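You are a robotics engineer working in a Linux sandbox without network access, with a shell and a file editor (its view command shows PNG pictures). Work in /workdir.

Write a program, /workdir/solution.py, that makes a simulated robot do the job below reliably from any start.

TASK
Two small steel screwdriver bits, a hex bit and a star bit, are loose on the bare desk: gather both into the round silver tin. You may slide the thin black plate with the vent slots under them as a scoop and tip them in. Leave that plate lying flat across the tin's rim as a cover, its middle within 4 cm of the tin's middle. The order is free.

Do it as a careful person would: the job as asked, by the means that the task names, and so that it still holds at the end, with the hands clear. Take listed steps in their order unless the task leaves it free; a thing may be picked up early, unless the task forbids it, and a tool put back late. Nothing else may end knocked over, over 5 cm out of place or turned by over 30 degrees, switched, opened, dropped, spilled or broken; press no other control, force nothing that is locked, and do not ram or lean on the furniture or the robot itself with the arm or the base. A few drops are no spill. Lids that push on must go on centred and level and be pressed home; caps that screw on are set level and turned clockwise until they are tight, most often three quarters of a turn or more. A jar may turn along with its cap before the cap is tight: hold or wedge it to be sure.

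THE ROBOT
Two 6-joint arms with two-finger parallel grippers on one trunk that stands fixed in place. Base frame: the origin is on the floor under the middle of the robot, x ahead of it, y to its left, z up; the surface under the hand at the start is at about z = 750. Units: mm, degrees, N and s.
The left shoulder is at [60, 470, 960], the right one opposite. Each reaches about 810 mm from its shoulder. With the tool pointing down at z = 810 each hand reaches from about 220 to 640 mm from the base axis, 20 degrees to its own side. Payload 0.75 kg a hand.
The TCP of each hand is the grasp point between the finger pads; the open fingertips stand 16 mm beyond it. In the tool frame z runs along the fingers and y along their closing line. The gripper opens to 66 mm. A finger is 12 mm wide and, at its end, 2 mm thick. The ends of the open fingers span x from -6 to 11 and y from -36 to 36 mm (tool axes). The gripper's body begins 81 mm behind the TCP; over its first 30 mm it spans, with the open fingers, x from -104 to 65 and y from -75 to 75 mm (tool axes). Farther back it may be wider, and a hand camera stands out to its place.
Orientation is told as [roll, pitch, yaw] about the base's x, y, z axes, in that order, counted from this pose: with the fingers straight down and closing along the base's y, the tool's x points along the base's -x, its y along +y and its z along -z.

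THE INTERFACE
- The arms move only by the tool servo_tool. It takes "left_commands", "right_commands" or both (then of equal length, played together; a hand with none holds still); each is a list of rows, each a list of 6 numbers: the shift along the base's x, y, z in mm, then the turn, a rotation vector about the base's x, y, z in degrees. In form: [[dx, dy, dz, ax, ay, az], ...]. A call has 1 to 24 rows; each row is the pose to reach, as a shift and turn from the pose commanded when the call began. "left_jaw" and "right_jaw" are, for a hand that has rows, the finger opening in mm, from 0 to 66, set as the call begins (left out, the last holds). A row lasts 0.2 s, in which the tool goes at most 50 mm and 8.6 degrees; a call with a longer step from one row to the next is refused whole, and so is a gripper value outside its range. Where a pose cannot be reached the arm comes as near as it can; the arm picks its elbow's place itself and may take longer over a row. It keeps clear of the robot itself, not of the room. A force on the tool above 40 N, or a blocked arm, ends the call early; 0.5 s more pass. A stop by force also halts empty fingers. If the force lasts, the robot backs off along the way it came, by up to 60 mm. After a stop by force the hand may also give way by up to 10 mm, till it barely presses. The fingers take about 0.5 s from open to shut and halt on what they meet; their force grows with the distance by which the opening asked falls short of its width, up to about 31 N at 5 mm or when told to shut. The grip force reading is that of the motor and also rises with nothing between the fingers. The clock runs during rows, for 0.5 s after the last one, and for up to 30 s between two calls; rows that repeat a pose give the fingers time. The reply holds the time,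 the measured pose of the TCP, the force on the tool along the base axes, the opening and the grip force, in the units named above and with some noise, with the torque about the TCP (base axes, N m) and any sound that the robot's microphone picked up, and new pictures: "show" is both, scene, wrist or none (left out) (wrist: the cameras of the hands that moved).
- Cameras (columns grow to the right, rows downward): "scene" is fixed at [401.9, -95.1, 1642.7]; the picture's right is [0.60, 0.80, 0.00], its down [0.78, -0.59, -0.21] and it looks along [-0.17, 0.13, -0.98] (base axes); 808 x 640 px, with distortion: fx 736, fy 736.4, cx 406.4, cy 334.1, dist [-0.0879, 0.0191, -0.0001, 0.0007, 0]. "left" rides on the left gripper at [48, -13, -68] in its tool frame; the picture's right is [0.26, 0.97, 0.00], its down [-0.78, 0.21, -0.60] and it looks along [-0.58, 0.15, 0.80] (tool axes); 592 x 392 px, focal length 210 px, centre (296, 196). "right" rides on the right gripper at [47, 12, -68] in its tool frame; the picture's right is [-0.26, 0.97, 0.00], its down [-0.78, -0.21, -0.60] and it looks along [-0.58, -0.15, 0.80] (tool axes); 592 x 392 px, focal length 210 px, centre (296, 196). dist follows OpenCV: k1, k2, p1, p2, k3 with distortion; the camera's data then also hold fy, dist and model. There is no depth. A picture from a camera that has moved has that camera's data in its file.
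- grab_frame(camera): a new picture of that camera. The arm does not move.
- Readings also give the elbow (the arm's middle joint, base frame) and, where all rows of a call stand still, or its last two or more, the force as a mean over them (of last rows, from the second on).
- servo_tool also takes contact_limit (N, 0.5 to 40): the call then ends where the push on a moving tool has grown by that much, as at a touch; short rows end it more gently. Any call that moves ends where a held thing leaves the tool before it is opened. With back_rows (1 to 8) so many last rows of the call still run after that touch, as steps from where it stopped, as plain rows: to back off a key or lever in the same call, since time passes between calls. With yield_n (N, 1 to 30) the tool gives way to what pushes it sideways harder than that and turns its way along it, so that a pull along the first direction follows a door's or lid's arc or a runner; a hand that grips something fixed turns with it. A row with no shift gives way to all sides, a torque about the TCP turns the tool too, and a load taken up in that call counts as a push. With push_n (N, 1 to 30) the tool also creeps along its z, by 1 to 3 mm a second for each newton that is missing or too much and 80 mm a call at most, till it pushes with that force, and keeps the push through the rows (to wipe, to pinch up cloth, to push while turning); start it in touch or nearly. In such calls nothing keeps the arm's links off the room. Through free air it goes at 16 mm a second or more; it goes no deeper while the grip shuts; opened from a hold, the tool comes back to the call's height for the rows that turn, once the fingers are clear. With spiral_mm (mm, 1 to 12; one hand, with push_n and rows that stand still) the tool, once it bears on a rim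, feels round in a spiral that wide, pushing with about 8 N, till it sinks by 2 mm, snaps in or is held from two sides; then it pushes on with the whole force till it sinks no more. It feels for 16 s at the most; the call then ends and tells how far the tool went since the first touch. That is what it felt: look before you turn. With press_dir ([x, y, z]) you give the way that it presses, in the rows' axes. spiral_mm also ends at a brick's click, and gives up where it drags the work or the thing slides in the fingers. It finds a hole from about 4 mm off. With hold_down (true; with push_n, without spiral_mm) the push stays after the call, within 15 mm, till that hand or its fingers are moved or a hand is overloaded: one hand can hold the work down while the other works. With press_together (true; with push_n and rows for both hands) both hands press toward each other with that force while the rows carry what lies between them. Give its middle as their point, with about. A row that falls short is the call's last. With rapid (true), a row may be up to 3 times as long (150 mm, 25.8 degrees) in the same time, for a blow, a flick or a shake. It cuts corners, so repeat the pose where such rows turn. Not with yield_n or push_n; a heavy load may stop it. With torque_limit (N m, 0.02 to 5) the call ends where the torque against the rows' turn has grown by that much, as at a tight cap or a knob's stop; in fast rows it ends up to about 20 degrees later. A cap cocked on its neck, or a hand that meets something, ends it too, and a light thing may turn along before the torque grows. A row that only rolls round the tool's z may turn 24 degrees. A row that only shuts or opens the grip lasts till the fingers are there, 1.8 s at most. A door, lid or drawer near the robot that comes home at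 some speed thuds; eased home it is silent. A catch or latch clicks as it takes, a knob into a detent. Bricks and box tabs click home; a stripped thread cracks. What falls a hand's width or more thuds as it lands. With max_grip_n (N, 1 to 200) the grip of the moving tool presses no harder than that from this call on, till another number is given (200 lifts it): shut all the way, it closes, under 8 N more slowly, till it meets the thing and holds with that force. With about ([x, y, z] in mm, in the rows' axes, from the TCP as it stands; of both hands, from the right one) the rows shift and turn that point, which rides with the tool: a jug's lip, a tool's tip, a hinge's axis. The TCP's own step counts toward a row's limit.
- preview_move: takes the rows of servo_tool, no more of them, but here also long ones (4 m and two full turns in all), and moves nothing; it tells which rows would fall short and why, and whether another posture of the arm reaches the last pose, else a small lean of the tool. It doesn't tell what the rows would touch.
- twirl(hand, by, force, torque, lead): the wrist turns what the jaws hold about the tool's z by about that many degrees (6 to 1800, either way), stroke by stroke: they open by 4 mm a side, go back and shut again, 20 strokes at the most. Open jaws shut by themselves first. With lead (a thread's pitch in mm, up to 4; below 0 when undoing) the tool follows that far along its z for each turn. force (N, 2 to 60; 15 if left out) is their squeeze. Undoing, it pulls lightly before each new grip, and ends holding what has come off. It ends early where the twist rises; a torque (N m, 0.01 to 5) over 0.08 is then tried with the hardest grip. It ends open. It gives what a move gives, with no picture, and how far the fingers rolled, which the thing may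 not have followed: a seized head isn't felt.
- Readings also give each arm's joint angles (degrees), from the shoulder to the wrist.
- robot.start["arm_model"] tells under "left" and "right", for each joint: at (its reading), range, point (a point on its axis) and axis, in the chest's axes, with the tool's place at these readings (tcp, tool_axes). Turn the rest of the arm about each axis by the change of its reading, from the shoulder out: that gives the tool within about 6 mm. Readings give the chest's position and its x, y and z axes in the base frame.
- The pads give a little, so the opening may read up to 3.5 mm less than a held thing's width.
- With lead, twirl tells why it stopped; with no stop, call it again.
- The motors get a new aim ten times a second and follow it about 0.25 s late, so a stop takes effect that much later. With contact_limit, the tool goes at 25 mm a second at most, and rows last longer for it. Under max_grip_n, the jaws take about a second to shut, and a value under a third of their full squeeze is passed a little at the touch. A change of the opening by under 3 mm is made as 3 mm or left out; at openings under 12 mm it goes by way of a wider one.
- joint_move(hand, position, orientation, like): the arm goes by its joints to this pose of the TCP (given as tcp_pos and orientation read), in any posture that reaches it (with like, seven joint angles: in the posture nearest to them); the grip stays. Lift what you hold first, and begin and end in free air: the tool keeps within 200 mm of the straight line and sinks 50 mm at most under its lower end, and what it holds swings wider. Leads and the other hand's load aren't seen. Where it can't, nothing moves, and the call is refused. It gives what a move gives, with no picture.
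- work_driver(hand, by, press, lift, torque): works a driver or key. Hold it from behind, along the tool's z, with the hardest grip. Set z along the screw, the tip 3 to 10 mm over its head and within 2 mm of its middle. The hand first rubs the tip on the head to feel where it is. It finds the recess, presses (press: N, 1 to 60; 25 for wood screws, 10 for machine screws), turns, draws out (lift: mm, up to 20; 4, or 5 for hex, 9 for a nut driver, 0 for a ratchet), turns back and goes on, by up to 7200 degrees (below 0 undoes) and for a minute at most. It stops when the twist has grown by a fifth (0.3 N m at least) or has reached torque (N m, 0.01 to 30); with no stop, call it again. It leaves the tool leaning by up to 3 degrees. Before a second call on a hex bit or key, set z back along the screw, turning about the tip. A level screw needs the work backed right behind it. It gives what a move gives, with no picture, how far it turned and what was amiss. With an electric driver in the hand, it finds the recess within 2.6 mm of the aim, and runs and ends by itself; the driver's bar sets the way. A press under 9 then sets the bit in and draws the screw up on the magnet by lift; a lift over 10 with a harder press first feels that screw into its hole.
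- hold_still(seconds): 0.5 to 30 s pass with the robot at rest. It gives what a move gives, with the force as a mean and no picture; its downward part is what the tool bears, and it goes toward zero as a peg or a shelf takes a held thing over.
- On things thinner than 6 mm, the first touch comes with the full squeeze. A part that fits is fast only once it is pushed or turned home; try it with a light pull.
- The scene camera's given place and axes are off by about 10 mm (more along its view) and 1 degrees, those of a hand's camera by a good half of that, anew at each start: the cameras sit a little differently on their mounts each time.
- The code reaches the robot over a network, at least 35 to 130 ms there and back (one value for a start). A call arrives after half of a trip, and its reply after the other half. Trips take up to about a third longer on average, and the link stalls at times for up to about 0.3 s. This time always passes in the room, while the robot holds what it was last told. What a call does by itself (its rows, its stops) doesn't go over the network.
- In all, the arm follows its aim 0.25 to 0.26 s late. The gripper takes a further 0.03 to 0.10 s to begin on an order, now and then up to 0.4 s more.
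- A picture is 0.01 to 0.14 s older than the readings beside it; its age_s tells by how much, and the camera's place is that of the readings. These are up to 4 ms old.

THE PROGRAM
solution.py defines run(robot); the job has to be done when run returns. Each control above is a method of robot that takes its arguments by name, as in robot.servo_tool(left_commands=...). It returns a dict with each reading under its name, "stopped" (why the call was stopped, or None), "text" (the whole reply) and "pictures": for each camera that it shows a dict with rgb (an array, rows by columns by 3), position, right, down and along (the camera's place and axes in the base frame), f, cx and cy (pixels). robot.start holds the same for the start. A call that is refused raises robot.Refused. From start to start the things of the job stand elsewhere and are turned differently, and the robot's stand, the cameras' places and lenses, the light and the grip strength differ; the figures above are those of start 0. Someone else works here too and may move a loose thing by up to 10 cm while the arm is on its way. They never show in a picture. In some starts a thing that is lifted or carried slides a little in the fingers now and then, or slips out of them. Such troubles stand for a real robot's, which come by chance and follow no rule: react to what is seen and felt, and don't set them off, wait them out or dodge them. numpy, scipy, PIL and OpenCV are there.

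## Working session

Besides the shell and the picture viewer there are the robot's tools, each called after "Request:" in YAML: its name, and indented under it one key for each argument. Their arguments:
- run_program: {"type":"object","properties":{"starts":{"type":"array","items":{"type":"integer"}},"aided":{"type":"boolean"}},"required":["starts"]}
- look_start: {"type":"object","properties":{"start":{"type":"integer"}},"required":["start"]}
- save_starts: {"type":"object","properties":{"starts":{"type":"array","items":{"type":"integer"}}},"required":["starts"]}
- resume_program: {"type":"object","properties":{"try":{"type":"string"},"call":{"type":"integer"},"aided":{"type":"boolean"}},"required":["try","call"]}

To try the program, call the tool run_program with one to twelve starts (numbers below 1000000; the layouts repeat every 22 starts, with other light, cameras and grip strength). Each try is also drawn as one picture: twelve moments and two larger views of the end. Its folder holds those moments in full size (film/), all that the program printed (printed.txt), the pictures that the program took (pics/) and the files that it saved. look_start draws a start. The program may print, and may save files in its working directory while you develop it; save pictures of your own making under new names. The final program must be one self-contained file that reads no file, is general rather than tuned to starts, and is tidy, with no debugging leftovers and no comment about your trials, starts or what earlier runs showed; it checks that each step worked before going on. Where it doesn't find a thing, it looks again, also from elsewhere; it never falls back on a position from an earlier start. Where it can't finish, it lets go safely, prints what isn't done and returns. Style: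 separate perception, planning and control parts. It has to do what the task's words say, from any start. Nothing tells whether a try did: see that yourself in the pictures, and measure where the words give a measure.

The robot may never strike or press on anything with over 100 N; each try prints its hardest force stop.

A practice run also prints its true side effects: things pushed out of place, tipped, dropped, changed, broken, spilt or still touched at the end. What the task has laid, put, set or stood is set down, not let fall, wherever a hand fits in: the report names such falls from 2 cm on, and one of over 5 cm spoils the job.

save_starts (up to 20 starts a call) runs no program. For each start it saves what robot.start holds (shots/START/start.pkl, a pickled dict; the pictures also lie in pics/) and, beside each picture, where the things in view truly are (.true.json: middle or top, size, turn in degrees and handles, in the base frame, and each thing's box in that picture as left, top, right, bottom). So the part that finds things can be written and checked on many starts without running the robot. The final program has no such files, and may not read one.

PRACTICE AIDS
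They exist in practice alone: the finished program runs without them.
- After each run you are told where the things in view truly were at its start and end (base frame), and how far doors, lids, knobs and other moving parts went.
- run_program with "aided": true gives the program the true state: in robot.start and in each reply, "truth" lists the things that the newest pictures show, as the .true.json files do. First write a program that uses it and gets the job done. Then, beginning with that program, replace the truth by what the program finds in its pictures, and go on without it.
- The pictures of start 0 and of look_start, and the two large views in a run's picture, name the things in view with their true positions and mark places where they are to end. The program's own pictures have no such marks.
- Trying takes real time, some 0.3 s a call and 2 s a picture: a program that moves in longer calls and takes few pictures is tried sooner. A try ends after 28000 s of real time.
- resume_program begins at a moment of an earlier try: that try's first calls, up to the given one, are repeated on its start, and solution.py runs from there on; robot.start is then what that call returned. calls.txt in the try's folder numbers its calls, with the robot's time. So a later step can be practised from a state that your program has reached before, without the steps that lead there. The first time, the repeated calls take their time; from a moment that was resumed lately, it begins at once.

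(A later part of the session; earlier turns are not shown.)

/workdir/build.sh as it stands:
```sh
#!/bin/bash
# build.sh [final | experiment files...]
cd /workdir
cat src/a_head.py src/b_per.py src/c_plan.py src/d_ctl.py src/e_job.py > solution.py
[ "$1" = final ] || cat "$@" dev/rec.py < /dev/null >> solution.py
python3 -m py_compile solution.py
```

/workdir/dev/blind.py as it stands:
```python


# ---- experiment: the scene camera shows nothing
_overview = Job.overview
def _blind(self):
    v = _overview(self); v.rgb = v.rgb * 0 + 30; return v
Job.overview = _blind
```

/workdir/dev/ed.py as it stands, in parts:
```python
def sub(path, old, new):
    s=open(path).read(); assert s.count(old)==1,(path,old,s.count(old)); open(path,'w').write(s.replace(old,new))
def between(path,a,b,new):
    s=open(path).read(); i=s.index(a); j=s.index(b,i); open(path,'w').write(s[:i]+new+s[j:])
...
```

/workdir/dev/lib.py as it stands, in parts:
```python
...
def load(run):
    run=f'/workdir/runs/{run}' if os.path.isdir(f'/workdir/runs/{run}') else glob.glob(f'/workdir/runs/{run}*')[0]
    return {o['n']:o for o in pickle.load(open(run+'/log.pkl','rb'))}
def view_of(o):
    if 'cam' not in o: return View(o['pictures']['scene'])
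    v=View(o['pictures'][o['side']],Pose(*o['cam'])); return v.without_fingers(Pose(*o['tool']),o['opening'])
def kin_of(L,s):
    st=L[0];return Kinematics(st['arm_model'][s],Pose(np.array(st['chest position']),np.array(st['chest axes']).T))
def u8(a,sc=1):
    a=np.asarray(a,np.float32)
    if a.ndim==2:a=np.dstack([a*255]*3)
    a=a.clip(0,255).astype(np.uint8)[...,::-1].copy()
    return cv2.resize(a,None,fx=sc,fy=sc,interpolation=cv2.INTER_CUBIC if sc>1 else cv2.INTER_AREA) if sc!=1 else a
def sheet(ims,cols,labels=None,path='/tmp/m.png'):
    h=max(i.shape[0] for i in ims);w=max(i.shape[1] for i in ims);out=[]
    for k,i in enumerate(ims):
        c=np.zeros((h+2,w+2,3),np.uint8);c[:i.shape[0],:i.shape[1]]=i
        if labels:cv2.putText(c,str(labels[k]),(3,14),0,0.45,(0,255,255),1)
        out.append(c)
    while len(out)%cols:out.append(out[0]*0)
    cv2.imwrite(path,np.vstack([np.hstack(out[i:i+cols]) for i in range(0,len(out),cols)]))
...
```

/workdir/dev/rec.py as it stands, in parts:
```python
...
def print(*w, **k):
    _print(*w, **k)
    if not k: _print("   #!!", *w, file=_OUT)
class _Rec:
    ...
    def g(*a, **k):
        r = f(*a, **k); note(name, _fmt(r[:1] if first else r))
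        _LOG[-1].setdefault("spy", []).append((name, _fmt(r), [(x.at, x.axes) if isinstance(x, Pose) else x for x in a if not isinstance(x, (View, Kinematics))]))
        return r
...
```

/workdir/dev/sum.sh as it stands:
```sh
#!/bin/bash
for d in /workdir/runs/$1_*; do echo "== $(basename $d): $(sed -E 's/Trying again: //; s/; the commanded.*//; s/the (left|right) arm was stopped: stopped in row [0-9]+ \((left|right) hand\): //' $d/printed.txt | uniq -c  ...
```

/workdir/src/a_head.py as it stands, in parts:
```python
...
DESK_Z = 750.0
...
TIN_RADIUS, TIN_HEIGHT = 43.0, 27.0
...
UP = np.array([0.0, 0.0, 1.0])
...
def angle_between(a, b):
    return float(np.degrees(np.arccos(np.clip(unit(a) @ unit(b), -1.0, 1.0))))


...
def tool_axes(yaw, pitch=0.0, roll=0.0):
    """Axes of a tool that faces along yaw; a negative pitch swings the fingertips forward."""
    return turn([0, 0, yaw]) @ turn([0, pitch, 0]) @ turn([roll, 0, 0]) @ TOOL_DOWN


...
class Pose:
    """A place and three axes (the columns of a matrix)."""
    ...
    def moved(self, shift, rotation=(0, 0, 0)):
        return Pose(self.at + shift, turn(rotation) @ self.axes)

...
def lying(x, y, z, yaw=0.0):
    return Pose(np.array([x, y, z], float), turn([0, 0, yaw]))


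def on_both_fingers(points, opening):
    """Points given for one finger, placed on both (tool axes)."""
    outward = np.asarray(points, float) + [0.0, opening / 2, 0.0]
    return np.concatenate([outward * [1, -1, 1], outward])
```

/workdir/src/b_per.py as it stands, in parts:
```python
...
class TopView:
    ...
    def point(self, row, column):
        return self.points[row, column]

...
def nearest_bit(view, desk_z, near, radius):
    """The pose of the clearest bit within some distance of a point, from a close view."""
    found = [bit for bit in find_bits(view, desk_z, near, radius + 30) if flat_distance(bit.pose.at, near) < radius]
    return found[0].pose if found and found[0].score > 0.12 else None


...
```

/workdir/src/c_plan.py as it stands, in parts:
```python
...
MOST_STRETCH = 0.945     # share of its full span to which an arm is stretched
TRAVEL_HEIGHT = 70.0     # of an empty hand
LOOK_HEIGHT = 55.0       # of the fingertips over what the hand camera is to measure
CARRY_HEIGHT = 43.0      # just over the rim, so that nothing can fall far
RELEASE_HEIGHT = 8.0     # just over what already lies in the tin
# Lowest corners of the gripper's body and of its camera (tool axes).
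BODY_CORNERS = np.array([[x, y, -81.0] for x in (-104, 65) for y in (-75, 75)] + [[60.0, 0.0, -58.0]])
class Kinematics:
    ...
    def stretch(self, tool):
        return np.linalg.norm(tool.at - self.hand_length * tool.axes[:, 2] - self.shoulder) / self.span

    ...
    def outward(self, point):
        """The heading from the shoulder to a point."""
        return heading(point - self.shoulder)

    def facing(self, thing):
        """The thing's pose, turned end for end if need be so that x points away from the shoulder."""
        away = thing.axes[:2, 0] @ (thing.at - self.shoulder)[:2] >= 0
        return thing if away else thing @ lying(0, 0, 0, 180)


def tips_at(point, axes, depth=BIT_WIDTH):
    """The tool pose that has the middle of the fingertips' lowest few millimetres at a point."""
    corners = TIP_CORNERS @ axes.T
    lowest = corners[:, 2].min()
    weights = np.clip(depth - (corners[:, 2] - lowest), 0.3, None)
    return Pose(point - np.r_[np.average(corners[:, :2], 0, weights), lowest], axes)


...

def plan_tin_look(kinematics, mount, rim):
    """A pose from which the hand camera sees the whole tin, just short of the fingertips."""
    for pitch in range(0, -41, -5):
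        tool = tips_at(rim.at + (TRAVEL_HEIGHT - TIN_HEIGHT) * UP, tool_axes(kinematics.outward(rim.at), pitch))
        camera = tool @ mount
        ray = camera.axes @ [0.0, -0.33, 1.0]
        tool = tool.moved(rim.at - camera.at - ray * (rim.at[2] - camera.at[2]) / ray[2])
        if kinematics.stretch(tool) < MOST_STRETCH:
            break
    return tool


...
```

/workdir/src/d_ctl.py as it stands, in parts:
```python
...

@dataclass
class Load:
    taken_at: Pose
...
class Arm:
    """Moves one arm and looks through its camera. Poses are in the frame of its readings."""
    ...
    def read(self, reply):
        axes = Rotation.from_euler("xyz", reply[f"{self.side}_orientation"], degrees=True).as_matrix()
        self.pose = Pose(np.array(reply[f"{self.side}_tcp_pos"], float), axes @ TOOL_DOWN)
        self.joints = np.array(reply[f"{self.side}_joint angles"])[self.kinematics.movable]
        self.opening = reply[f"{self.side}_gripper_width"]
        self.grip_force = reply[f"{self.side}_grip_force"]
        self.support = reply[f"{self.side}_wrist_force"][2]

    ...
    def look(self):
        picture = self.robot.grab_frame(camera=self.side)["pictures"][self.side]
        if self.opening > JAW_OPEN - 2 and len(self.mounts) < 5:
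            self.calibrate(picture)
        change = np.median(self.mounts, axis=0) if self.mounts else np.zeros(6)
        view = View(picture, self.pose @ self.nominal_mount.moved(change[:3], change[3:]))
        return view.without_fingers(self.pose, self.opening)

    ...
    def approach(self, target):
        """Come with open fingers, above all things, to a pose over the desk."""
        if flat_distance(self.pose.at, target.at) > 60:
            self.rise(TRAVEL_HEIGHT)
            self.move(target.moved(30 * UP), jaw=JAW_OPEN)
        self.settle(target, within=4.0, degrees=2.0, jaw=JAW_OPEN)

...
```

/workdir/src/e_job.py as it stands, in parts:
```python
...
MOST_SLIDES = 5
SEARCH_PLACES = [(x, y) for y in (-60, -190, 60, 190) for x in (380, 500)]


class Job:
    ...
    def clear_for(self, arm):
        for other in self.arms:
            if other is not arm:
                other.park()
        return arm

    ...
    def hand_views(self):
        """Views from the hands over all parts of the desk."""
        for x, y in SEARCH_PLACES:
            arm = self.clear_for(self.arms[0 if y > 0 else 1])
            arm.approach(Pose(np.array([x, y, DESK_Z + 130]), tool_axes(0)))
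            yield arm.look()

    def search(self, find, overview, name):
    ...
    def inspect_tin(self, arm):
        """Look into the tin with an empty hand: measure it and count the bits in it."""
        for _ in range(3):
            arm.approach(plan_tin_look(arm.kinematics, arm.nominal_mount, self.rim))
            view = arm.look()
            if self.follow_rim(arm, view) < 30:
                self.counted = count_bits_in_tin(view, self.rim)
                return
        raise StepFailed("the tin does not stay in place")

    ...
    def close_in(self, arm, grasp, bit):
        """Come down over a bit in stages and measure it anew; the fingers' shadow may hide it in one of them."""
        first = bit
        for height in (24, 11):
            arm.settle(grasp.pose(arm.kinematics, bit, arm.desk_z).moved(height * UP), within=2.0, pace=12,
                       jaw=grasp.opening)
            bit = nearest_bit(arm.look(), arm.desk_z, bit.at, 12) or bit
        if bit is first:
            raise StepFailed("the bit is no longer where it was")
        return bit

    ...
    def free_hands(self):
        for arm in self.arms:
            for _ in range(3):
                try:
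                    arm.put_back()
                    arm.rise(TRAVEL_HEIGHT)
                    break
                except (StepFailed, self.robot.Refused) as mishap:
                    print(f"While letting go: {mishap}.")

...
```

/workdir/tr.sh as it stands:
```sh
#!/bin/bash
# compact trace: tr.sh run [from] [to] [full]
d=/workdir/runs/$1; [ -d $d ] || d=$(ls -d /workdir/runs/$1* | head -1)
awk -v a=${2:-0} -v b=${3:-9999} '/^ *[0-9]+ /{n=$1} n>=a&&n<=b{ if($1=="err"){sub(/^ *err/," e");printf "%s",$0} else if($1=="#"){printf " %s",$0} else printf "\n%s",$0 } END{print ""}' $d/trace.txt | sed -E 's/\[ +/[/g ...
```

```bash
cd /workdir && dev/sum.sh 019; ./tr.sh 019_start4 | head -150
```

```text
== 019_start4:  1 the fingers missed the bit.; 1 no bit lies where one was seen.; 3 the right arm does not reach its goal.; 1 no bit lies where one was seen.; 5 the right arm does not reach its goal.; 1 Not done: not both bits are in the tin.; 12 the right arm does not reach its goal.; 1 Not done: the plate does not cover the tin.;
== 019_start55:  15 the right arm does not reach its goal.; 1 Not done: the plate does not cover the tin.;
 3 picture scene # find_tin None
 6 picture right # find_tin [424 30 777] y0 s0.23 # find_bits []
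 10 picture left # find_tin [432 48 777] y0 s0.84 # fit_rim [433.5 47.6 777.2] y0 n[1.7 -4] 120/120 # count_bits_in_tin 0
 15 picture right # find_tin [429.5 35.6 777] y0 s0.73 # fit_rim [430.5 35.5 775] y0 n[-0.4 1.8] 116/120 # count_bits_in_tin 0
 18 picture right # find_bits [[502 -42 752] y4 s0.40] # plan_bit_grasps [] # plan_bit_grasps [G(e0 p-26 r0 o20.0 c7.2)] # plan_bit_grasps [G(e0 p-26 r0 o20.0 c7.2)]
 21 picture right # find_bits [[499.3 -42.6 752] y3 s0.45] # find_tin [515.8 -115.1 777] y0 s0.18 # fit_rim None # fit_rim None # find_plate None # find_plate None # find_plate None # measure_plate None # plan_bit_grasps [G(e0 p-26 r0 o20.0 c7.2)]
 23 picture right # find_bits [[498.8 -40.8 752] y3 s0.41]
 25 picture right # find_bits [[498.5 -40.3 752] y-177 s0.27]
 #!! Trying again: the fingers missed the bit.
 32 r p[488.9 -40.9 828.4] o[-0.4 -25.5 3.1] Fz-8.2 w15.1 e [-3.7 -5.6 -9.7]
 35 picture scene # find_tin None
 38 picture right # find_tin [424 30 777] y0 s0.23 # find_bits []
 42 picture left # find_tin [432 48 777] y0 s0.88 # fit_rim [433.4 47.8 777.4] y0 n[1.8 -3.7] 119/120 # count_bits_in_tin 0
 47 picture right # find_tin [429.4 33.8 777] y0 s0.71 # fit_rim [430.3 35.5 774.8] y0 n[-0.7 1.8] 116/120 # count_bits_in_tin 0
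 50 picture right # find_bits [[507.2 -45.6 752] y35 s0.44; [409.6 -173 752] y28 s0.07] # plan_bit_grasps [] # plan_bit_grasps [G(e0 p-16 r0 o20.0 c5.8)] # plan_bit_grasps [G(e0 p-16 r0 o20.0 c5.8)]
 53 picture right # find_bits [[502.4 -48 752] y37 s0.39] # find_tin [427.5 27.2 777] y0 s0.16 # fit_rim [426.7 27.3 776.6] y0 n[-0.4 5] 45/45 # find_plate [436.4 66 751.5]] y45 s0.15 # find_plate [428.4 50 767.7]]
 55 picture right # find_bits [[501.4 -46.3 752] y37 s0.41]
 57 picture right # find_bits [[501.2 -45.5 752] y38 s0.32]
 64 r p[508 -40.4 801.5] o[0.1 -15.4 38.1] Fz-9.0 w2.9 g30 e [-2 0.7 -8]
 69 picture right # find_tin [426.7 35.3 775.7] y0 s0.45 # fit_rim [429.1 36.9 775.6] y0 n[-1.7 1.4] 73/73
 72 picture right # find_tin [429.1 38.9 775.7] y0 s0.47 # fit_rim [429.7 37 775.4] y0 n[-1.4 1.9] 75/80
 78 picture right # find_tin [429.7 35 775.7] y0 s0.81 # fit_rim [430.5 34.9 775.3] y0 n[-0.5 2.2] 117/120 # count_bits_in_tin 1
 81 picture scene # find_tin None
 84 picture right # find_tin [424 30 777] y0 s0.22 # find_bits []
 88 picture left # find_tin [432 48 777] y0 s0.84 # fit_rim [433.3 47.7 777] y0 n[1.9 -3.4] 120/120 # count_bits_in_tin 1
 93 picture right # find_tin [429.3 35.7 775.7] y0 s0.74 # fit_rim [430.5 35.3 775.4] y0 n[-0.6 1.7] 116/120 # count_bits_in_tin 1
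 96 picture right # find_bits [[409.3 -173 752] y27 s0.07] # plan_bit_grasps [] # plan_bit_grasps [G(e0 p4 r0 o20.0 c2.4)] # plan_bit_grasps [G(e0 p4 r0 o20.0 c2.4)]
 99 picture right # find_bits []
 #!! Trying again: no bit lies where one was seen.
103 picture scene # find_tin None
106 picture right # find_tin [422 30 777] y0 s0.24 # find_bits []
110 picture left # find_tin [432 48 777] y0 s0.88 # fit_rim [433.3 47.6 777] y0 n[1.4 -3.5] 120/120 # count_bits_in_tin 1
115 picture right # find_tin [429.3 35.6 775.7] y0 s0.73 # fit_rim [430.3 35.3 775.2] y0 n[-0.6 1.8] 117/120 # count_bits_in_tin 1
118 picture right # find_bits [[410.3 -172.7 752] y28 s0.06]
120 r p[483.3 -61.3 897.7] o[-0.2 0.2 -0.1] Fz-0.2 w65.9 e [-16.7 -1.3 17.7]
122 r p[487.1 -64.4 870] o[-1.3 1.4 -0.2] Fz0.4 w65.9 e [-12.9 -4.4 -10]
 #!! Trying again: the right arm does not reach its goal.
125 picture scene # find_tin None
128 picture right # find_tin [422 30 777] y0 s0.22 # find_bits []
132 picture left # find_tin [432 48 777] y0 s0.87 # fit_rim [433.5 47.4 776.8] y0 n[1.3 -3.8] 119/120 # count_bits_in_tin 1
137 picture right # find_tin [429.5 35.4 775.7] y0 s0.70 # fit_rim [430.2 35.1 775.3] y0 n[-0.6 1.9] 116/120 # count_bits_in_tin 1
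140 picture right # find_bits [[407.7 -173.5 752] y27 s0.07]
142 r p[484.7 -61.8 898] o[-0.2 0 0.1] Fz0.0 w65.9 e [-15.3 -1.8 18]
144 r p[488 -64.6 872.6] o[-1.2 1.1 0.1] Fz1.4 w65.9 e [-12 -4.6 -7.4]
 #!! Trying again: the right arm does not reach its goal.
147 picture scene # find_tin None
150 picture right # find_tin [424 30 777] y0 s0.24 # find_bits []
154 picture left # find_tin [432 48 777] y0 s0.87 # fit_rim [433.6 47.4 777.4] y0 n[1.3 -3.7] 118/120 # count_bits_in_tin 1
159 picture right # find_tin [429.6 35.4 775.7] y0 s0.72 # fit_rim [430.3 35.5 775.2] y0 n[-0.7 1.7] 116/120 # count_bits_in_tin 1
162 picture right # find_bits []
164 r p[484.3 -62.8 897.7] o[-0.3 0.3 -0.2] Fz1.5 w65.9 e [-15.7 -2.8 17.7]
166 r p[488 -64.5 873.3] o[-1 1 0.3] Fz4.3 w65.9 e [-12 -4.5 -6.7]
167 r p[488.3 -64.9 873.7] o[-1 1 0.3] Fz1.0 w65.9 e [-11.7 -4.9 -6.3]
 #!! Trying again: the right arm does not reach its goal.
169 picture scene # find_tin None
172 picture right # find_tin [424 32 777] y0 s0.23 # find_bits []
176 picture left # find_tin [432 48 777] y0 s0.88 # fit_rim [432.9 47.7 777.1] y0 n[1.5 -3.6] 118/120 # count_bits_in_tin 1
181 picture right # find_tin [428.9 35.7 775.7] y0 s0.76 # fit_rim [430.2 35.5 775.2] y0 n[-0.7 1.9] 117/120 # count_bits_in_tin 1
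184 picture right # find_bits [[312.2 -61.3 752] y79 s0.06] # plan_bit_grasps [G(e0 p-16 r0 o20.0 c5.7)] # plan_bit_grasps [G(e0 p4 r0 o20.0 c2.5)] # plan_bit_grasps [G(e0 p4 r0 o20.0 c2.5)]
187 picture right # find_bits []
 #!! Trying again: no bit lies where one was seen.
191 picture scene # find_tin None
194 picture right # find_tin [422 30 777] y0 s0.23 # find_bits []
198 picture left # find_tin [432 48 777] y0 s0.86 # fit_rim [433.3 47.7 777] y0 n[1.5 -3.6] 120/120 # count_bits_in_tin 1
203 picture right # find_tin [429.3 35.7 775.7] y0 s0.74 # fit_rim [430.3 35.5 775.4] y0 n[-0.7 2.1] 116/120 # count_bits_in_tin 1
206 picture right # find_bits [[410.7 -172.8 752] y-152 s0.06]
208 r p[483.8 -60.9 897.2] o[0.1 0.4 -0.3] Fz0.5 w65.9 e [-16.2 -0.9 17.2]
 #!! Trying again: the right arm does not reach its goal.
213 picture scene # find_tin None
216 picture right # find_tin [422 30 777] y0 s0.22 # find_bits []
220 picture left # find_tin [432 48 777] y0 s0.85 # fit_rim [433.4 47.7 777.2] y0 n[1.4 -3.4] 120/120 # count_bits_in_tin 1
225 picture right # find_tin [429.4 35.7 775.7] y0 s0.72 # fit_rim [430.5 35.2 775.1] y0 n[-0.5 1.6] 116/120 # count_bits_in_tin 1
228 picture right # find_bits []
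230 r p[484 -60.9 899.5] o[-0.1 -0.1 -0.1] Fz2.9 w65.9 e [-16 -0.9 19.5]
232 r p[488.5 -64.5 869] o[-1.2 1.1 0.3] Fz3.4 w65.9 e [-11.5 -4.5 -11]
 #!! Trying again: the right arm does not reach its goal.
234 r p[233.9 -388.4 1011.6] o[-1 1.3 -0.5] Fz3.9 w65.9 e [3.9 1.7 -8.4]
235 picture scene # find_tin None
238 picture right # find_tin [422 30 777] y0 s0.20 # find_bits []
242 picture left # find_tin [432 48 777] y0 s0.88 # fit_rim [433.1 47.2 777.2] y0 n[1.7 -3.8] 118/118 # count_bits_in_tin 1
247 picture right # find_tin [429.1 35.2 775.7] y0 s0.74 # fit_rim [430 35.3 775.3] y0 n[-0.4 1.7] 116/120 # count_bits_in_tin 1
250 picture right # find_bits [[409.4 -173.1 752] y-153 s0.08]
252 r p[484.8 -61.7 902.7] o[-0.1 -0.5 0.2] Fz6.1 w65.9 e [-15.2 -1.7 22.7]
 #!! Trying again: the right arm does not reach its goal.
257 picture scene # find_tin None
260 picture right # find_tin [424 30 777] y0 s0.22 # find_bits []
264 picture left # find_tin [434 48 777] y0 s0.87 # fit_rim [433.5 47.7 777.1] y0 n[1.7 -3.8] 119/120 # count_bits_in_tin 1
269 picture right # find_tin [429.5 35.7 775.7] y0 s0.74 # fit_rim [430.4 35.4 775.1] y0 n[-0.6 2] 117/120 # count_bits_in_tin 1
272 picture right # find_bits [[410.1 -172.4 752] y27 s0.06]
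274 r p[484.6 -60.7 902.4] o[0.2 -0.2 0] Fz5.1 w65.9 e [-15.4 -0.7 22.4]
275 r p[485 -63.4 873.3] o[-1.3 1.4 0] Fz0.9 w65.9 e [-15 -3.4 -6.7]
276 r p[485.5 -64.7 866] o[-1.7 1.8 0] Fz0.6 w65.9 e [-14.5 -4.7 -14]
277 r p[488.7 -64.2 873.3] o[-0.8 1 0] Fz1.4 w65.9 e [-11.3 -4.2 -6.7]
 #!! Trying again: the right arm does not reach its goal.
278 r p[225.2 -394.9 1006] o[1.2 -0.4 0.3] Fz4.4 w65.9 e [-4.8 -4.8 -14]
279 picture scene # find_tin None
282 picture right # find_tin [424 30 777] y0 s0.20 # find_bits []
286 picture left # find_tin [432 48 777] y0 s0.85 # fit_rim [433.4 47.6 777] y0 n[1.1 -3.4] 120/120 # count_bits_in_tin 1
291 picture right # find_tin [429.4 35.6 775.7] y0 s0.72 # fit_rim [430.2 35.2 775.1] y0 n[-0.4 1.8] 117/120 # count_bits_in_tin 1
294 picture right # find_bits [[409 -173.4 752] y27 s0.07]
296 r p[484.5 -62.2 894.8] o[-0.4 0.1 0.1] Fz2.5 w65.9 e [-15.5 -2.2 14.8]
 #!! Trying again: the right arm does not reach its goal.
 #!! Not done: not both bits are in the tin.
300 r p[234.3 -388.9 1008.8] o[0.1 0.2 -0.1] Fz3.5 w65.9 e [4.3 1.2 -11.2]
301 picture scene # find_plate None
304 picture right # find_plate None
306 r p[484.9 -60.9 901.3] o[0.2 -0.2 0.4] Fz3.8 w65.9 e [-15.1 -0.9 21.3]
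308 r p[488 -64.7 871.3] o[-1 1.1 0.2] Fz1.0 w65.9 e [-12 -4.7 -8.7]
309 r p[488.6 -65.4 870.7] o[-1.2 1.3 0.2] Fz0.9 w65.9 e [-11.4 -5.4 -9.3]
 #!! Trying again: the right arm does not reach its goal.
311 picture scene # find_plate None
314 picture right # find_plate None
316 r p[484.1 -61.7 890.6] o[-0.7 0.4 0.1] Fz2.0 w65.9 e [-15.9 -1.7 10.6]
318 r p[488.6 -63.4 887.1] o[-0.3 0.2 0.1] Fz-1.3 w65.9 e [-11.4 -3.4 7.1]
 #!! Trying again: the right arm does not reach its goal.
321 picture scene # find_plate None
324 picture right # find_plate None
325 r p[482 -60.3 904] o[-0.1 -0.1 -0.1] Fz0.4 w65.9 e [-18 -0.3 -6]
326 r p[485 -61.2 896.9] o[-0.2 0 -0.1] Fz1.8 w65.9 e [-15 -1.2 16.9]
327 r p[486 -67.4 842.5] o[-2.8 2.7 0.3] Fz-5.0 w65.9 e [-14 -7.4 -37.5]
 #!! Trying again: the right arm does not reach its goal.
328 r p[236.8 -387.3 1043.3] o[1 -1.3 -0.3] Fz5.0 w65.9 e [6.8 2.8 23.3]
329 picture scene # find_plate None
332 picture right # find_plate None
334 r p[484.9 -63 888.5] o[-0.6 0.8 0] Fz1.4 w65.9 e [-15.1 -3 8.5]
335 r p[487.4 -63 887.1] o[-0.4 0.4 0] Fz0.1 w65.9 e [-12.6 -3 7.1]
 #!! Trying again: the right arm does not reach its goal.
339 picture scene # find_plate None
342 picture right # find_plate None
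344 r p[487.9 -63.1 891.3] o[-0.1 0.1 0.1] Fz-0.3 w65.9 e [-12.1 -3.1 11.3]
345 r p[487.6 -65.2 868.9] o[-1.3 1.3 0.1] Fz0.2 w65.9 e [-12.4 -5.2 -11.1]
 #!! Trying again: the right arm does not reach its goal.
349 picture scene # find_plate None
352 picture right # find_plate None
354 r p[485.5 -60.9 899.2] o[0.2 -0.2 0.1] Fz4.5 w65.9 e [-14.5 -0.9 19.2]
356 r p[487 -65.5 866.8] o[-1.6 1.6 0] Fz0.7 w65.9 e [-13 -5.5 -13.2]
357 r p[487.9 -66 867.9] o[-1.5 1.6 0] Fz1.2 w65.9 e [-12.1 -6 -12.1]
 #!! Trying again: the right arm does not reach its goal.
358 r p[237.8 -387.2 990.6] o[1.9 -2.1 -0.1] Fz2.8 w65.9 e [7.8 2.9 -29.4]
359 picture scene # find_plate None
362 picture right # find_plate None
363 r p[482.2 -61.8 904] o[-0.1 0.1 0.2] Fz1.6 w65.9 e [-17.8 -1.8 -6]
364 r p[486.9 -64.3 890.8] o[-0.5 0.4 0.2] Fz1.0 w65.9 e [-13.1 -4.3 10.8]
 #!! Trying again: the right arm does not reach its goal.
369 picture scene # find_plate None
372 picture right # find_plate None
374 r p[484.7 -62.8 898.5] o[-0.3 0.2 0.5] Fz3.4 w65.9 e [-15.3 -2.8 18.5]
375 r p[485.1 -64.9 869.5] o[-1.5 1.5 0.4] Fz1.2 w65.9 e [-14.9 -4.9 -10.5]
376 r p[485.8 -64.5 868.8] o[-1.4 1.4 0.4] Fz0.6 w65.9 e [-14.2 -4.5 -11.2]
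 #!! Trying again: the right arm does not reach its goal.
```

```bash
cd /workdir && ./tr.sh 019_start4 18 34 full; ls runs/019_start4 runs/019_start4/pics | head -40; cat dev/showfit.py; cat dev/lib.py
```

```text
 18 picture right # find_bits [[502 -42 752] y4 s0.40] # plan_bit_grasps [] # plan_bit_grasps [G(e0 p-26 r0 o20.0 c7.2)] # plan_bit_grasps [G(e0 p-26 r0 o20.0 c7.2)]
 19 r p[507.5 -43.3 851.5] o[-0.3 -25.7 3.8] Fz2.5 w65.9 e [0.8 -1.6 -1.6]
 20 r p[507.9 -40.5 825.1] o[0.3 -25.9 3.4] Fz5.6 w65.9 e [1.2 1.2 2]
 21 picture right # find_bits [[499.3 -42.6 752] y3 s0.45] # find_tin [515.8 -115.1 777] y0 s0.18 # fit_rim None # fit_rim None # find_plate None # find_plate None # find_plate None # measure_plate None # plan_bit_grasps [G(e0 p-26 r0 o20.0 c7.2)]
 22 r p[503.3 -42.1 791.5] o[0 -26.1 2.5] Fz4.9 w19.8 e [-0.7 0.3 -0.6]
 23 picture right # find_bits [[498.8 -40.8 752] y3 s0.41]
 24 r p[502.7 -40.6 778.2] o[-0.4 -26 4] Fz4.8 w19.8 e [-0.8 -0.1 -0.9]
 25 picture right # find_bits [[498.5 -40.3 752] y-177 s0.27]
 26 r p[493.9 -39.2 771.6] o[0.2 -26.1 2.8] Fz-9.6 w19.8 e [0.6 1.4 -0.5]
 27 r p[493.1 -39.6 769.4] o[0.2 -26.1 2.7] Fz6.7 w19.8 e [-0.8 -0.4 0.3]
 28 r p[493.1 -39.5 769.4] o[0.2 -26.2 2.8] Fz8.7 w19.8 e [0 0.1 2.5]
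 29 r p[493.1 -39.3 769.4] o[0.2 -26.2 2.8] Fz10.0 w20.2 e [0 0.2 2.5]
 30 r p[493.3 -37.7 768.9] o[0.2 -26.5 2.9] Fz9.7 w0.0 g23 
 #!! Trying again: the fingers missed the bit.
 31 r p[492.6 -35.3 769.5] o[0.6 -26.7 3] Fz8.5 w14.8 
 32 r p[488.9 -40.9 828.4] o[-0.4 -25.5 3.1] Fz-8.2 w15.1 e [-3.7 -5.6 -9.7]
 33 r p[494.7 -35.9 839.8] o[0.4 -26.9 3.1] Fz-7.3 w15.1 e [2.1 -0.6 1.7]
 34 r p[228.2 -389.7 1016.6] o[0 0.3 -0.5] Fz4.6 w65.9 e [-1.8 0.4 -3.4]
runs/019_start4:
calls.txt
film
film.png
log.pkl
pics
printed.txt
solution.py
trace.txt

runs/019_start4/pics:
000_left.json
000_left.png
000_right.json
000_right.png
000_scene.json
000_scene.png
004_scene.json
004_scene.png
008_right.json
008_right.png
014_left.json
014_left.png
021_right.json
021_right.png
025_right.json
025_right.png
029_right.json
029_right.png
031_right.json
031_right.png
034_right.json
034_right.png
046_scene.json
046_scene.png
050_right.json
050_right.png
056_left.json
056_left.png
063_right.json
exec(open('/workdir/dev/lib.py').read())
ims=[];lab=[]
for spec in sys.argv[1:]:
    run,ns=spec.split(':');L=load(run)
    for n in map(int,ns.split(',')):
        o=L[n];v=view_of(o);im=u8(v.rgb)
        a=[a for name,r,a in o['spy'] if name in('refit_plate','track_plate')][-1]
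        g=Pose(*a[0]);rim=Pose(*a[1])
        cv2.polylines(im,[np.round(v.project(plate_corners(g))).astype(np.int32)],True,(0,255,0),1)
        f=track_plate(v,g,rim)
        if f:
            print(run,n,f.pose.at,np.degrees(f.pose.axes[:2,2]),f.matched.sum(),f.seen.sum())
            out,_=plate_outline();px=v.project(f.pose.to_outer(out.points))
            for p,m,s in zip(px,f.matched,f.seen):
                if s: cv2.circle(im,tuple(np.round(p).astype(int)),1,(255,255,0) if m else (0,0,255),-1)
        ims.append(im);lab.append(f'{run} {n}')
sheet(ims,2,lab)
import sys,pickle,glob,json,os,time
import numpy as np
exec(''.join(open(f'/workdir/src/{n}.py').read() for n in ('a_head','b_per','c_plan','d_ctl')))
np.set_printoptions(precision=1,suppress=True,linewidth=200)
def load(run):
    run=f'/workdir/runs/{run}' if os.path.isdir(f'/workdir/runs/{run}') else glob.glob(f'/workdir/runs/{run}*')[0]
    return {o['n']:o for o in pickle.load(open(run+'/log.pkl','rb'))}
def view_of(o):
    if 'cam' not in o: return View(o['pictures']['scene'])
    v=View(o['pictures'][o['side']],Pose(*o['cam'])); return v.without_fingers(Pose(*o['tool']),o['opening'])
def kin_of(L,s):
    st=L[0];return Kinematics(st['arm_model'][s],Pose(np.array(st['chest position']),np.array(st['chest axes']).T))
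def u8(a,sc=1):
    a=np.asarray(a,np.float32)
    if a.ndim==2:a=np.dstack([a*255]*3)
    a=a.clip(0,255).astype(np.uint8)[...,::-1].copy()
    return cv2.resize(a,None,fx=sc,fy=sc,interpolation=cv2.INTER_CUBIC if sc>1 else cv2.INTER_AREA) if sc!=1 else a
def sheet(ims,cols,labels=None,path='/tmp/m.png'):
    h=max(i.shape[0] for i in ims);w=max(i.shape[1] for i in ims);out=[]
    for k,i in enumerate(ims):
        c=np.zeros((h+2,w+2,3),np.uint8);c[:i.shape[0],:i.shape[1]]=i
        if labels:cv2.putText(c,str(labels[k]),(3,14),0,0.45,(0,255,255),1)
        out.append(c)
    while len(out)%cols:out.append(out[0]*0)
    cv2.imwrite(path,np.vstack([np.hstack(out[i:i+cols]) for i in range(0,len(out),cols)]))
def truth(s):
    T={}
    for c in ['scene','left','right']:
        for t in json.load(open(f'/workdir/shots/{s}/pics/000_{c}.true.json'))['things']: T.setdefault(t['name'],t)
    return {k:np.array(T[n]['centre']) if n in T else None for k,n in dict(hex='hex bit',star='star bit',tin='screw tin',plate='memory cover').items()}
```

```bash
cd /workdir && cat > /tmp/a.py <<'E'
exec(open('/workdir/dev/lib.py').read())
L=load('019_start4')
ims=[]
for n in (21,23,25,38,55,57):
    o=L[n];v=view_of(o);im=u8(v.rgb)
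    if 'truth' in o: print(n,[(t['name'],t['centre'],t.get('turn')) for t in o['truth'] if 'bit' in t['name']])
    ims.append(im)
sheet(ims,2,[21,23,25,38,55,57])
E
python3 /tmp/a.py
```

```text
21 [('hex bit', [496.0, -40.0, 752.0], None), ('star bit', [466.0, 150.0, 752.0], None)]
23 [('hex bit', [496.0, -40.0, 752.0], None), ('star bit', [466.0, 150.0, 752.0], None)]
25 [('hex bit', [496.0, -40.0, 752.0], None), ('star bit', [466.0, 150.0, 752.0], None)]
38 [('hex bit', [501.0, -44.0, 752.0], None), ('star bit', [466.0, 150.0, 752.0], None)]
55 [('hex bit', [501.0, -44.0, 752.0], None), ('star bit', [466.0, 150.0, 752.0], None)]
57 [('hex bit', [501.0, -44.0, 752.0], None), ('star bit', [466.0, 150.0, 752.0], None)]
```

View /tmp/m.png

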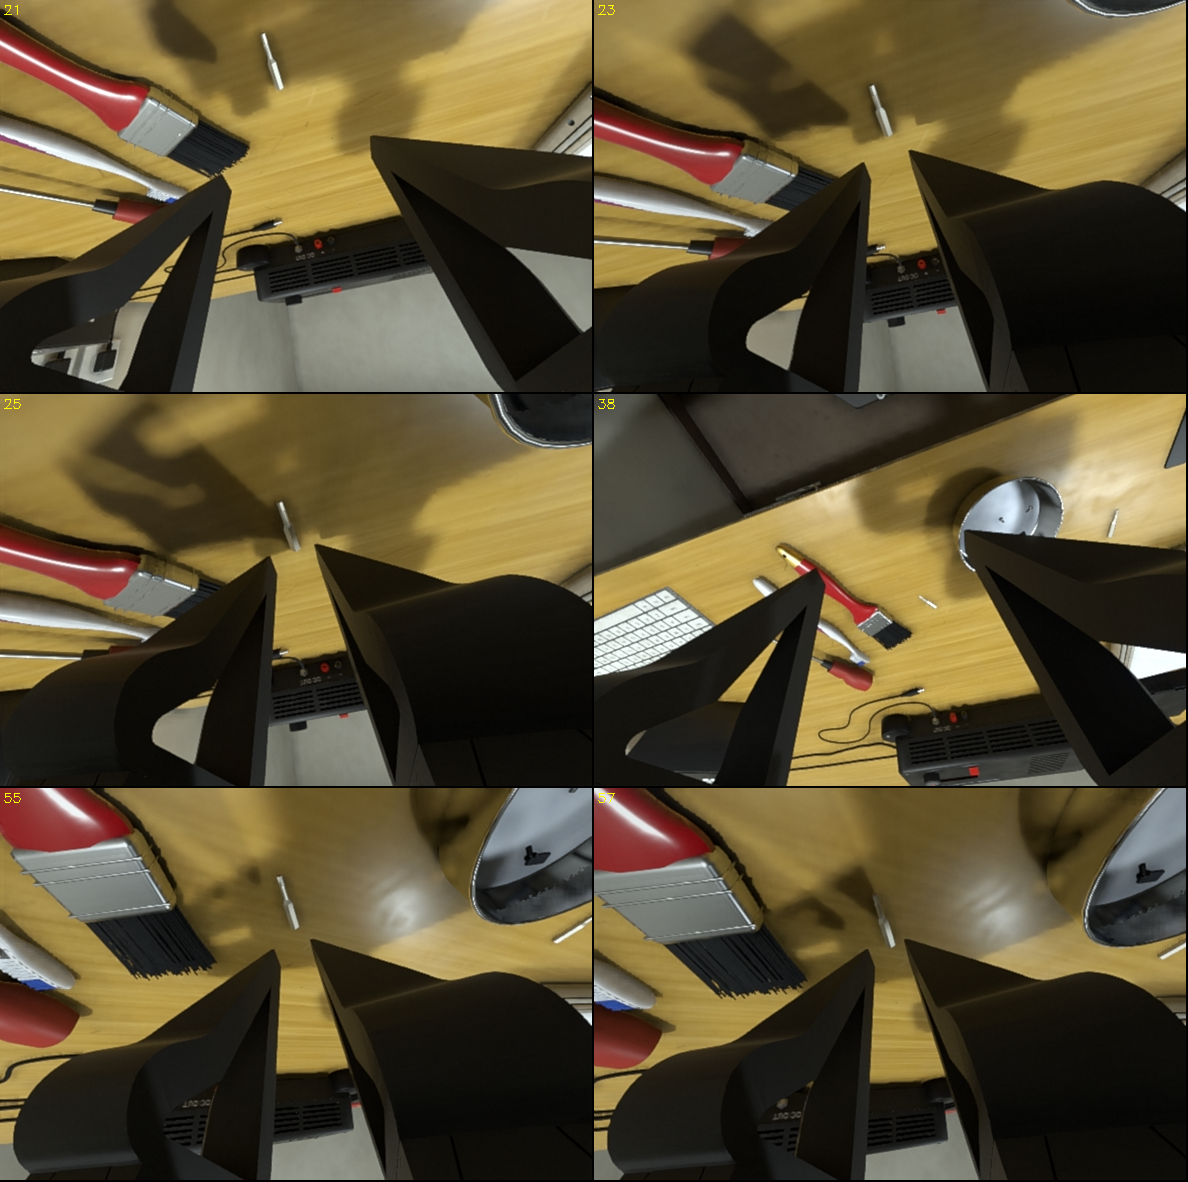

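```bash
cd /workdir && cat > /tmp/a.py <<'E'
import re,glob,numpy as np
tot=0;dis=[]
for d in sorted(glob.glob('runs/01[2-9]_*')):
    try: lines=open(d+'/trace.txt').read().split('\n')
    except: continue
    seq=[];cur=None
    for l in lines:
        m=re.match(r'\s*(\d+) picture (\w+)',l)
        if m: cur=(int(m[1]),m[2])
        m=re.match(r'\s*# find_bits \[\[(.*?)\] y(-?\d+) s([\d.]+)',l)
        if m and cur[1]!='scene': seq.append((cur[0],np.array(m[1].split(),float),float(m[2]),float(m[3])))
        if re.match(r'.* g(2\d|3\d) ',l) and seq:
            s=[x for x in seq if np.linalg.norm(x[1]-seq[-1][1])<12][-3:];seq=[]
            if len(s)>1:
                tot+=1
                flips=[np.cos(np.radians(x[2]-s[0][2]))<0 for x in s]
                if any(flips): print(d,[(x[0],x[2],x[3]) for x in s], l[:90])
print(tot)
E
python3 /tmp/a.py; python3 -c "
import json;print(json.load(open('/workdir/shots/4/pics/000_scene.true.json'))['things'][:3])"
```

```text
runs/019_start4 [(21, 3.0, 0.45), (23, 3.0, 0.41), (25, -177.0, 0.27)]  30 r t58 p[493.3 -37.7 768.9] o[  0.2 -26.5   2.9] Fz9.7 w0.0 g23  
49
[{'name': 'hex bit', 'centre': [496.0, -40.0, 752.0], 'size': [4.0, 4.0, 28.0], 'yaw': -90.0, 'tilt': 90, 'foot_top_z': [750.0, 754.0], 'box': [398, 509, 414, 531]}, {'name': 'screw tin', 'centre': [429.0, 39.0, 764.0], 'size': [86.0, 86.0, 27.0], 'yaw': 28.0, 'tilt': 0, 'foot_top_z': [750.0, 777.0], 'box': [388, 391, 467, 470]}, {'name': 'star bit', 'centre': [466.0, 150.0, 752.0], 'size': [4.0, 4.0, 28.0], 'yaw': -90.0, 'tilt': 90, 'foot_top_z': [750.0, 754.0], 'box': [515, 389, 532, 410]}]
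```

```bash
cd /workdir && cat > /tmp/e.py <<'E'
exec(open('/workdir/dev/ed.py').read())
sub(A,'''def on_both_fingers(''','''def pointing(thing, way):
    """A thing's pose, turned end for end if need be so that its x points roughly a given way."""
    return thing if thing.axes[:2, 0] @ way[:2] >= 0 else thing @ lying(0, 0, 0, 180)


def on_both_fingers(''')
sub(C,'''        """The thing's pose, turned end for end if need be so that x points away from the shoulder."""
        away = thing.axes[:2, 0] @ (thing.at - self.shoulder)[:2] >= 0
        return thing if away else thing @ lying(0, 0, 0, 180)
''','''        """The thing's pose with its x pointing away from the shoulder."""
        return pointing(thing, thing.at - self.shoulder)
''')
between(C,'def plan_tin_look(','@dataclass\nclass PlateGrasp','''def plan_look(kinematics, mount, point, height):
    """The most upright pose from which the hand camera sees a point just short of the fingertips."""
    for pitch in range(0, -41, -5):
        tool = tips_at(point + height * UP, tool_axes(kinematics.outward(point), pitch))
        camera = tool @ mount
        ray = camera.axes @ [0.0, -0.33, 1.0]
        tool = tool.moved(point - camera.at - ray * (point[2] - camera.at[2]) / ray[2])
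        if kinematics.stretch(tool) < MOST_STRETCH:
            break
    return tool


def plan_search(kinematics, mount, desk_z):
    """Poses in reach from which the hand camera sees the arm's own half of the desk."""
    side = np.sign(kinematics.shoulder[1])
    tools = [plan_look(kinematics, mount, np.array([x, side * y, desk_z]), SEARCH_HEIGHT) for x, y in SEARCH_PLACES]
    return [tool for tool in tools if kinematics.stretch(tool) < MOST_STRETCH]


''')
sub(C,'''CARRY_HEIGHT = 43.0''','''SEARCH_HEIGHT = 90.0
CARRY_HEIGHT = 43.0''')
sub(C,'''# Lowest corners of the gripper's body''','''SEARCH_PLACES = [(380, 50), (380, 170), (400, 290), (510, 290), (510, 170), (510, 50)]     # on either side
# Lowest corners of the gripper's body''')
sub(E,'''SEARCH_PLACES = [(x, y) for y in (-60, -190, 60, 190) for x in (380, 500)]
''','')
sub(E,'''        for x, y in SEARCH_PLACES:
            arm = self.clear_for(self.arms[0 if y > 0 else 1])
            arm.approach(Pose(np.array([x, y, DESK_Z + 130]), tool_axes(0)))
            yield arm.look()
''','''        for arm in self.arms:
            for tool in plan_search(arm.kinematics, arm.nominal_mount, arm.desk_z):
                self.clear_for(arm).approach(tool)
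                yield arm.look()
''')
sub(E,'plan_tin_look(arm.kinematics, arm.nominal_mount, self.rim))','plan_look(arm.kinematics, arm.nominal_mount, self.rim.at, TRAVEL_HEIGHT - TIN_HEIGHT))')
sub(E,'''        """Come down over a bit in stages and measure it anew; the fingers' shadow may hide it in one of them."""
        first = bit
''','''        """Come down over a bit in stages and measure it anew.

        The fingers' shadow may hide it in one of the stages, or make its thick end seem the thin one.
        """
        first = bit
''')
sub(E,'''            bit = nearest_bit(arm.look(), arm.desk_z, bit.at, 12) or bit
''','''            bit = pointing(nearest_bit(arm.look(), arm.desk_z, bit.at, 12) or bit, first.axes[:, 0])
''')
E
cat dev/ed.py; python3 /tmp/e.py; grep -n "plan_tin_look" -r src dev | head; cat > /tmp/a.py <<'E'
exec(open('/workdir/dev/lib.py').read())
for run in ('019_start4','019_start55','018_start46'):
  L=load(run)
  for s in ('left','right'):
    k=kin_of(L,s)
    class R: start=L[0]
    a=Arm(R,s)
    print(s,k.shoulder,[(t.at.round(),round(angle_between(t.axes[:,2],-UP)),round(k.stretch(t),2)) for t in plan_search(k,a.nominal_mount,750)])
E
python3 /tmp/a.py
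```

```text
def sub(path, old, new):
    s=open(path).read(); assert s.count(old)==1,(path,old,s.count(old)); open(path,'w').write(s.replace(old,new))
def between(path,a,b,new):
    s=open(path).read(); i=s.index(a); j=s.index(b,i); open(path,'w').write(s[:i]+new+s[j:])
A,B,C,D,E=('/workdir/src/'+n for n in ('a_head.py','b_per.py','c_plan.py','d_ctl.py','e_job.py'))
left [ 60.2 470.  960. ] [(array([373.,  55., 856.]), 0, np.float64(0.87)), (array([372., 174., 856.]), 0, np.float64(0.73)), (array([391., 292., 856.]), 0, np.float64(0.64)), (array([501., 291., 856.]), 0, np.float64(0.8)), (array([501., 172., 856.]), 0, np.float64(0.89)), (array([486.,  68., 857.]), 10, np.float64(0.92))]
right [  60. -470.  960.] [(array([373., -55., 856.]), 0, np.float64(0.87)), (array([ 373., -174.,  856.]), 0, np.float64(0.73)), (array([ 392., -292.,  856.]), 0, np.float64(0.64)), (array([ 502., -291.,  856.]), 0, np.float64(0.8)), (array([ 502., -172.,  856.]), 0, np.float64(0.89)), (array([487., -67., 857.]), 10, np.float64(0.93))]
left [ 60.3 470.  960. ] [(array([373.,  55., 856.]), 0, np.float64(0.87)), (array([372., 174., 856.]), 0, np.float64(0.73)), (array([391., 292., 856.]), 0, np.float64(0.64)), (array([501., 291., 856.]), 0, np.float64(0.8)), (array([501., 173., 856.]), 0, np.float64(0.89)), (array([487.,  68., 857.]), 10, np.float64(0.92))]
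right [  60.1 -470.   960. ] [(array([374., -55., 856.]), 0, np.float64(0.87)), (array([ 373., -174.,  856.]), 0, np.float64(0.73)), (array([ 392., -292.,  856.]), 0, np.float64(0.64)), (array([ 502., -291.,  856.]), 0, np.float64(0.8)), (array([ 502., -173.,  856.]), 0, np.float64(0.89)), (array([488., -68., 857.]), 10, np.float64(0.92))]
left [ 60.  470.  960.1] [(array([373.,  56., 856.]), 0, np.float64(0.87)), (array([372., 175., 856.]), 0, np.float64(0.73)), (array([391., 292., 856.]), 0, np.float64(0.64)), (array([501., 291., 856.]), 0, np.float64(0.8)), (array([501., 173., 856.]), 0, np.float64(0.89)), (array([487.,  68., 857.]), 10, np.float64(0.92))]
right [  60.  -470.   960.1] [(array([374., -56., 856.]), 0, np.float64(0.87)), (array([ 373., -175.,  856.]), 0, np.float64(0.73)), (array([ 392., -293.,  856.]), 0, np.float64(0.64)), (array([ 502., -292.,  856.]), 0, np.float64(0.8)), (array([ 503., -173.,  856.]), 0, np.float64(0.89)), (array([488., -68., 857.]), 10, np.float64(0.92))]
```

```bash
cd /workdir && python3 - <<'E'
import json,glob,collections
T=collections.defaultdict(list)
for f in sorted(glob.glob('shots/*/pics/000_*.true.json')):
    for t in json.load(open(f))['things']:
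        T[t['name']].append((t.get('centre') or t.get('top'),t.get('size'),t.get('foot_top_z')))
import numpy as np
for k,v in T.items():
    c=np.array([x[0] for x in v]);print(k,c.min(0),c.max(0),v[0][1],max(x[2][1] for x in v if x[2]) if v[0][2] else None)
E
```

```text
hex bit [ 446. -190.  752.] [496. -40. 752.] [4.0, 4.0, 28.0] 754.0
screw tin [ 333. -111.  764.] [445.  81. 764.] [86.0, 86.0, 27.0] 777.0
star bit [416.   0. 752.] [466. 150. 752.] [4.0, 4.0, 28.0] 754.0
memory cover [350.  80. 751.] [400. 230. 751.] [100.0, 54.0, 2.0] 752.0
stickered netbook right touchpad button [459. 132. 775.] [509. 282. 775.] None None
stickered netbook left touchpad button [452. 171. 775.] [502. 321. 775.] None None
stickered netbook lid [548. 168. 782.] [598. 318. 782.] None None
stickered netbook top cover [543. 167. 765.] [593. 317. 765.] [266.0, 190.0, 21.0] 776.0
stickered netbook [555. 169. 762.] [605. 319. 762.] [266.0, 214.0, 24.0] 774.0
rubber pad [ 326. -100.  753.] [463.  62. 753.] [9.0, 5.0, 2.0] 754.0
plain netbook right touchpad button [304. 343. 775.] [354. 493. 775.] None None
plain netbook power button [478. 389. 776.] [528. 489. 776.] None None
dusting brush [ 418. -281.  756.] [ 468. -131.  756.] [190.0, 40.0, 12.0] 762.0
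toothbrush [ 442. -333.  756.] [ 492. -183.  756.] [184.0, 13.0, 24.0] 764.0
plain netbook left touchpad button [285. 428. 775.] [335. 528. 775.] None None
plain netbook top cover [365. 449. 765.] [415. 549. 765.] [266.0, 174.0, 21.0] 776.0
long flat screwdriver [ 484. -366.  763.] [ 534. -216.  763.] [27.0, 27.0, 204.0] 777.0
charging plug [ 636. -260.  756.] [ 686. -160.  756.] [12.0, 10.0, 40.0] 762.0
plain netbook [370. 452. 761.] [420. 552. 761.] [266.0, 184.0, 22.0] 772.0
plain netbook lid [498. 522. 843.] [548. 572. 843.] None None
voltage dial [ 773. -271.  842.] [ 773. -271.  842.] None None
tuning dial [728. 392. 869.] [728. 392. 869.] None None
spare netbook keyboard [ 385. -530.  752.] [ 435. -480.  752.] [243.0, 86.0, 4.0] 754.0
```

View /workdir/shots/4/pics/000_scene.png

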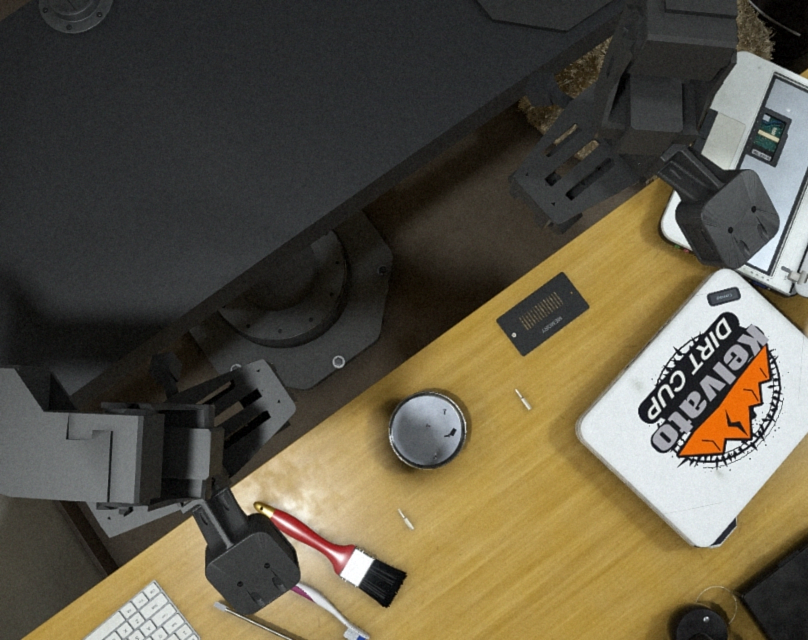

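```bash
cd /workdir && cat > /tmp/e.py <<'E'
exec(open('/workdir/dev/ed.py').read())
sub(C,'[(380, 50), (380, 170), (400, 290), (510, 290), (510, 170), (510, 50)]','[(380, 60), (380, 210), (500, 190), (500, 60)]')
E
python3 /tmp/e.py && ./build.sh dev/blind.py
```

```text
(no output)
```

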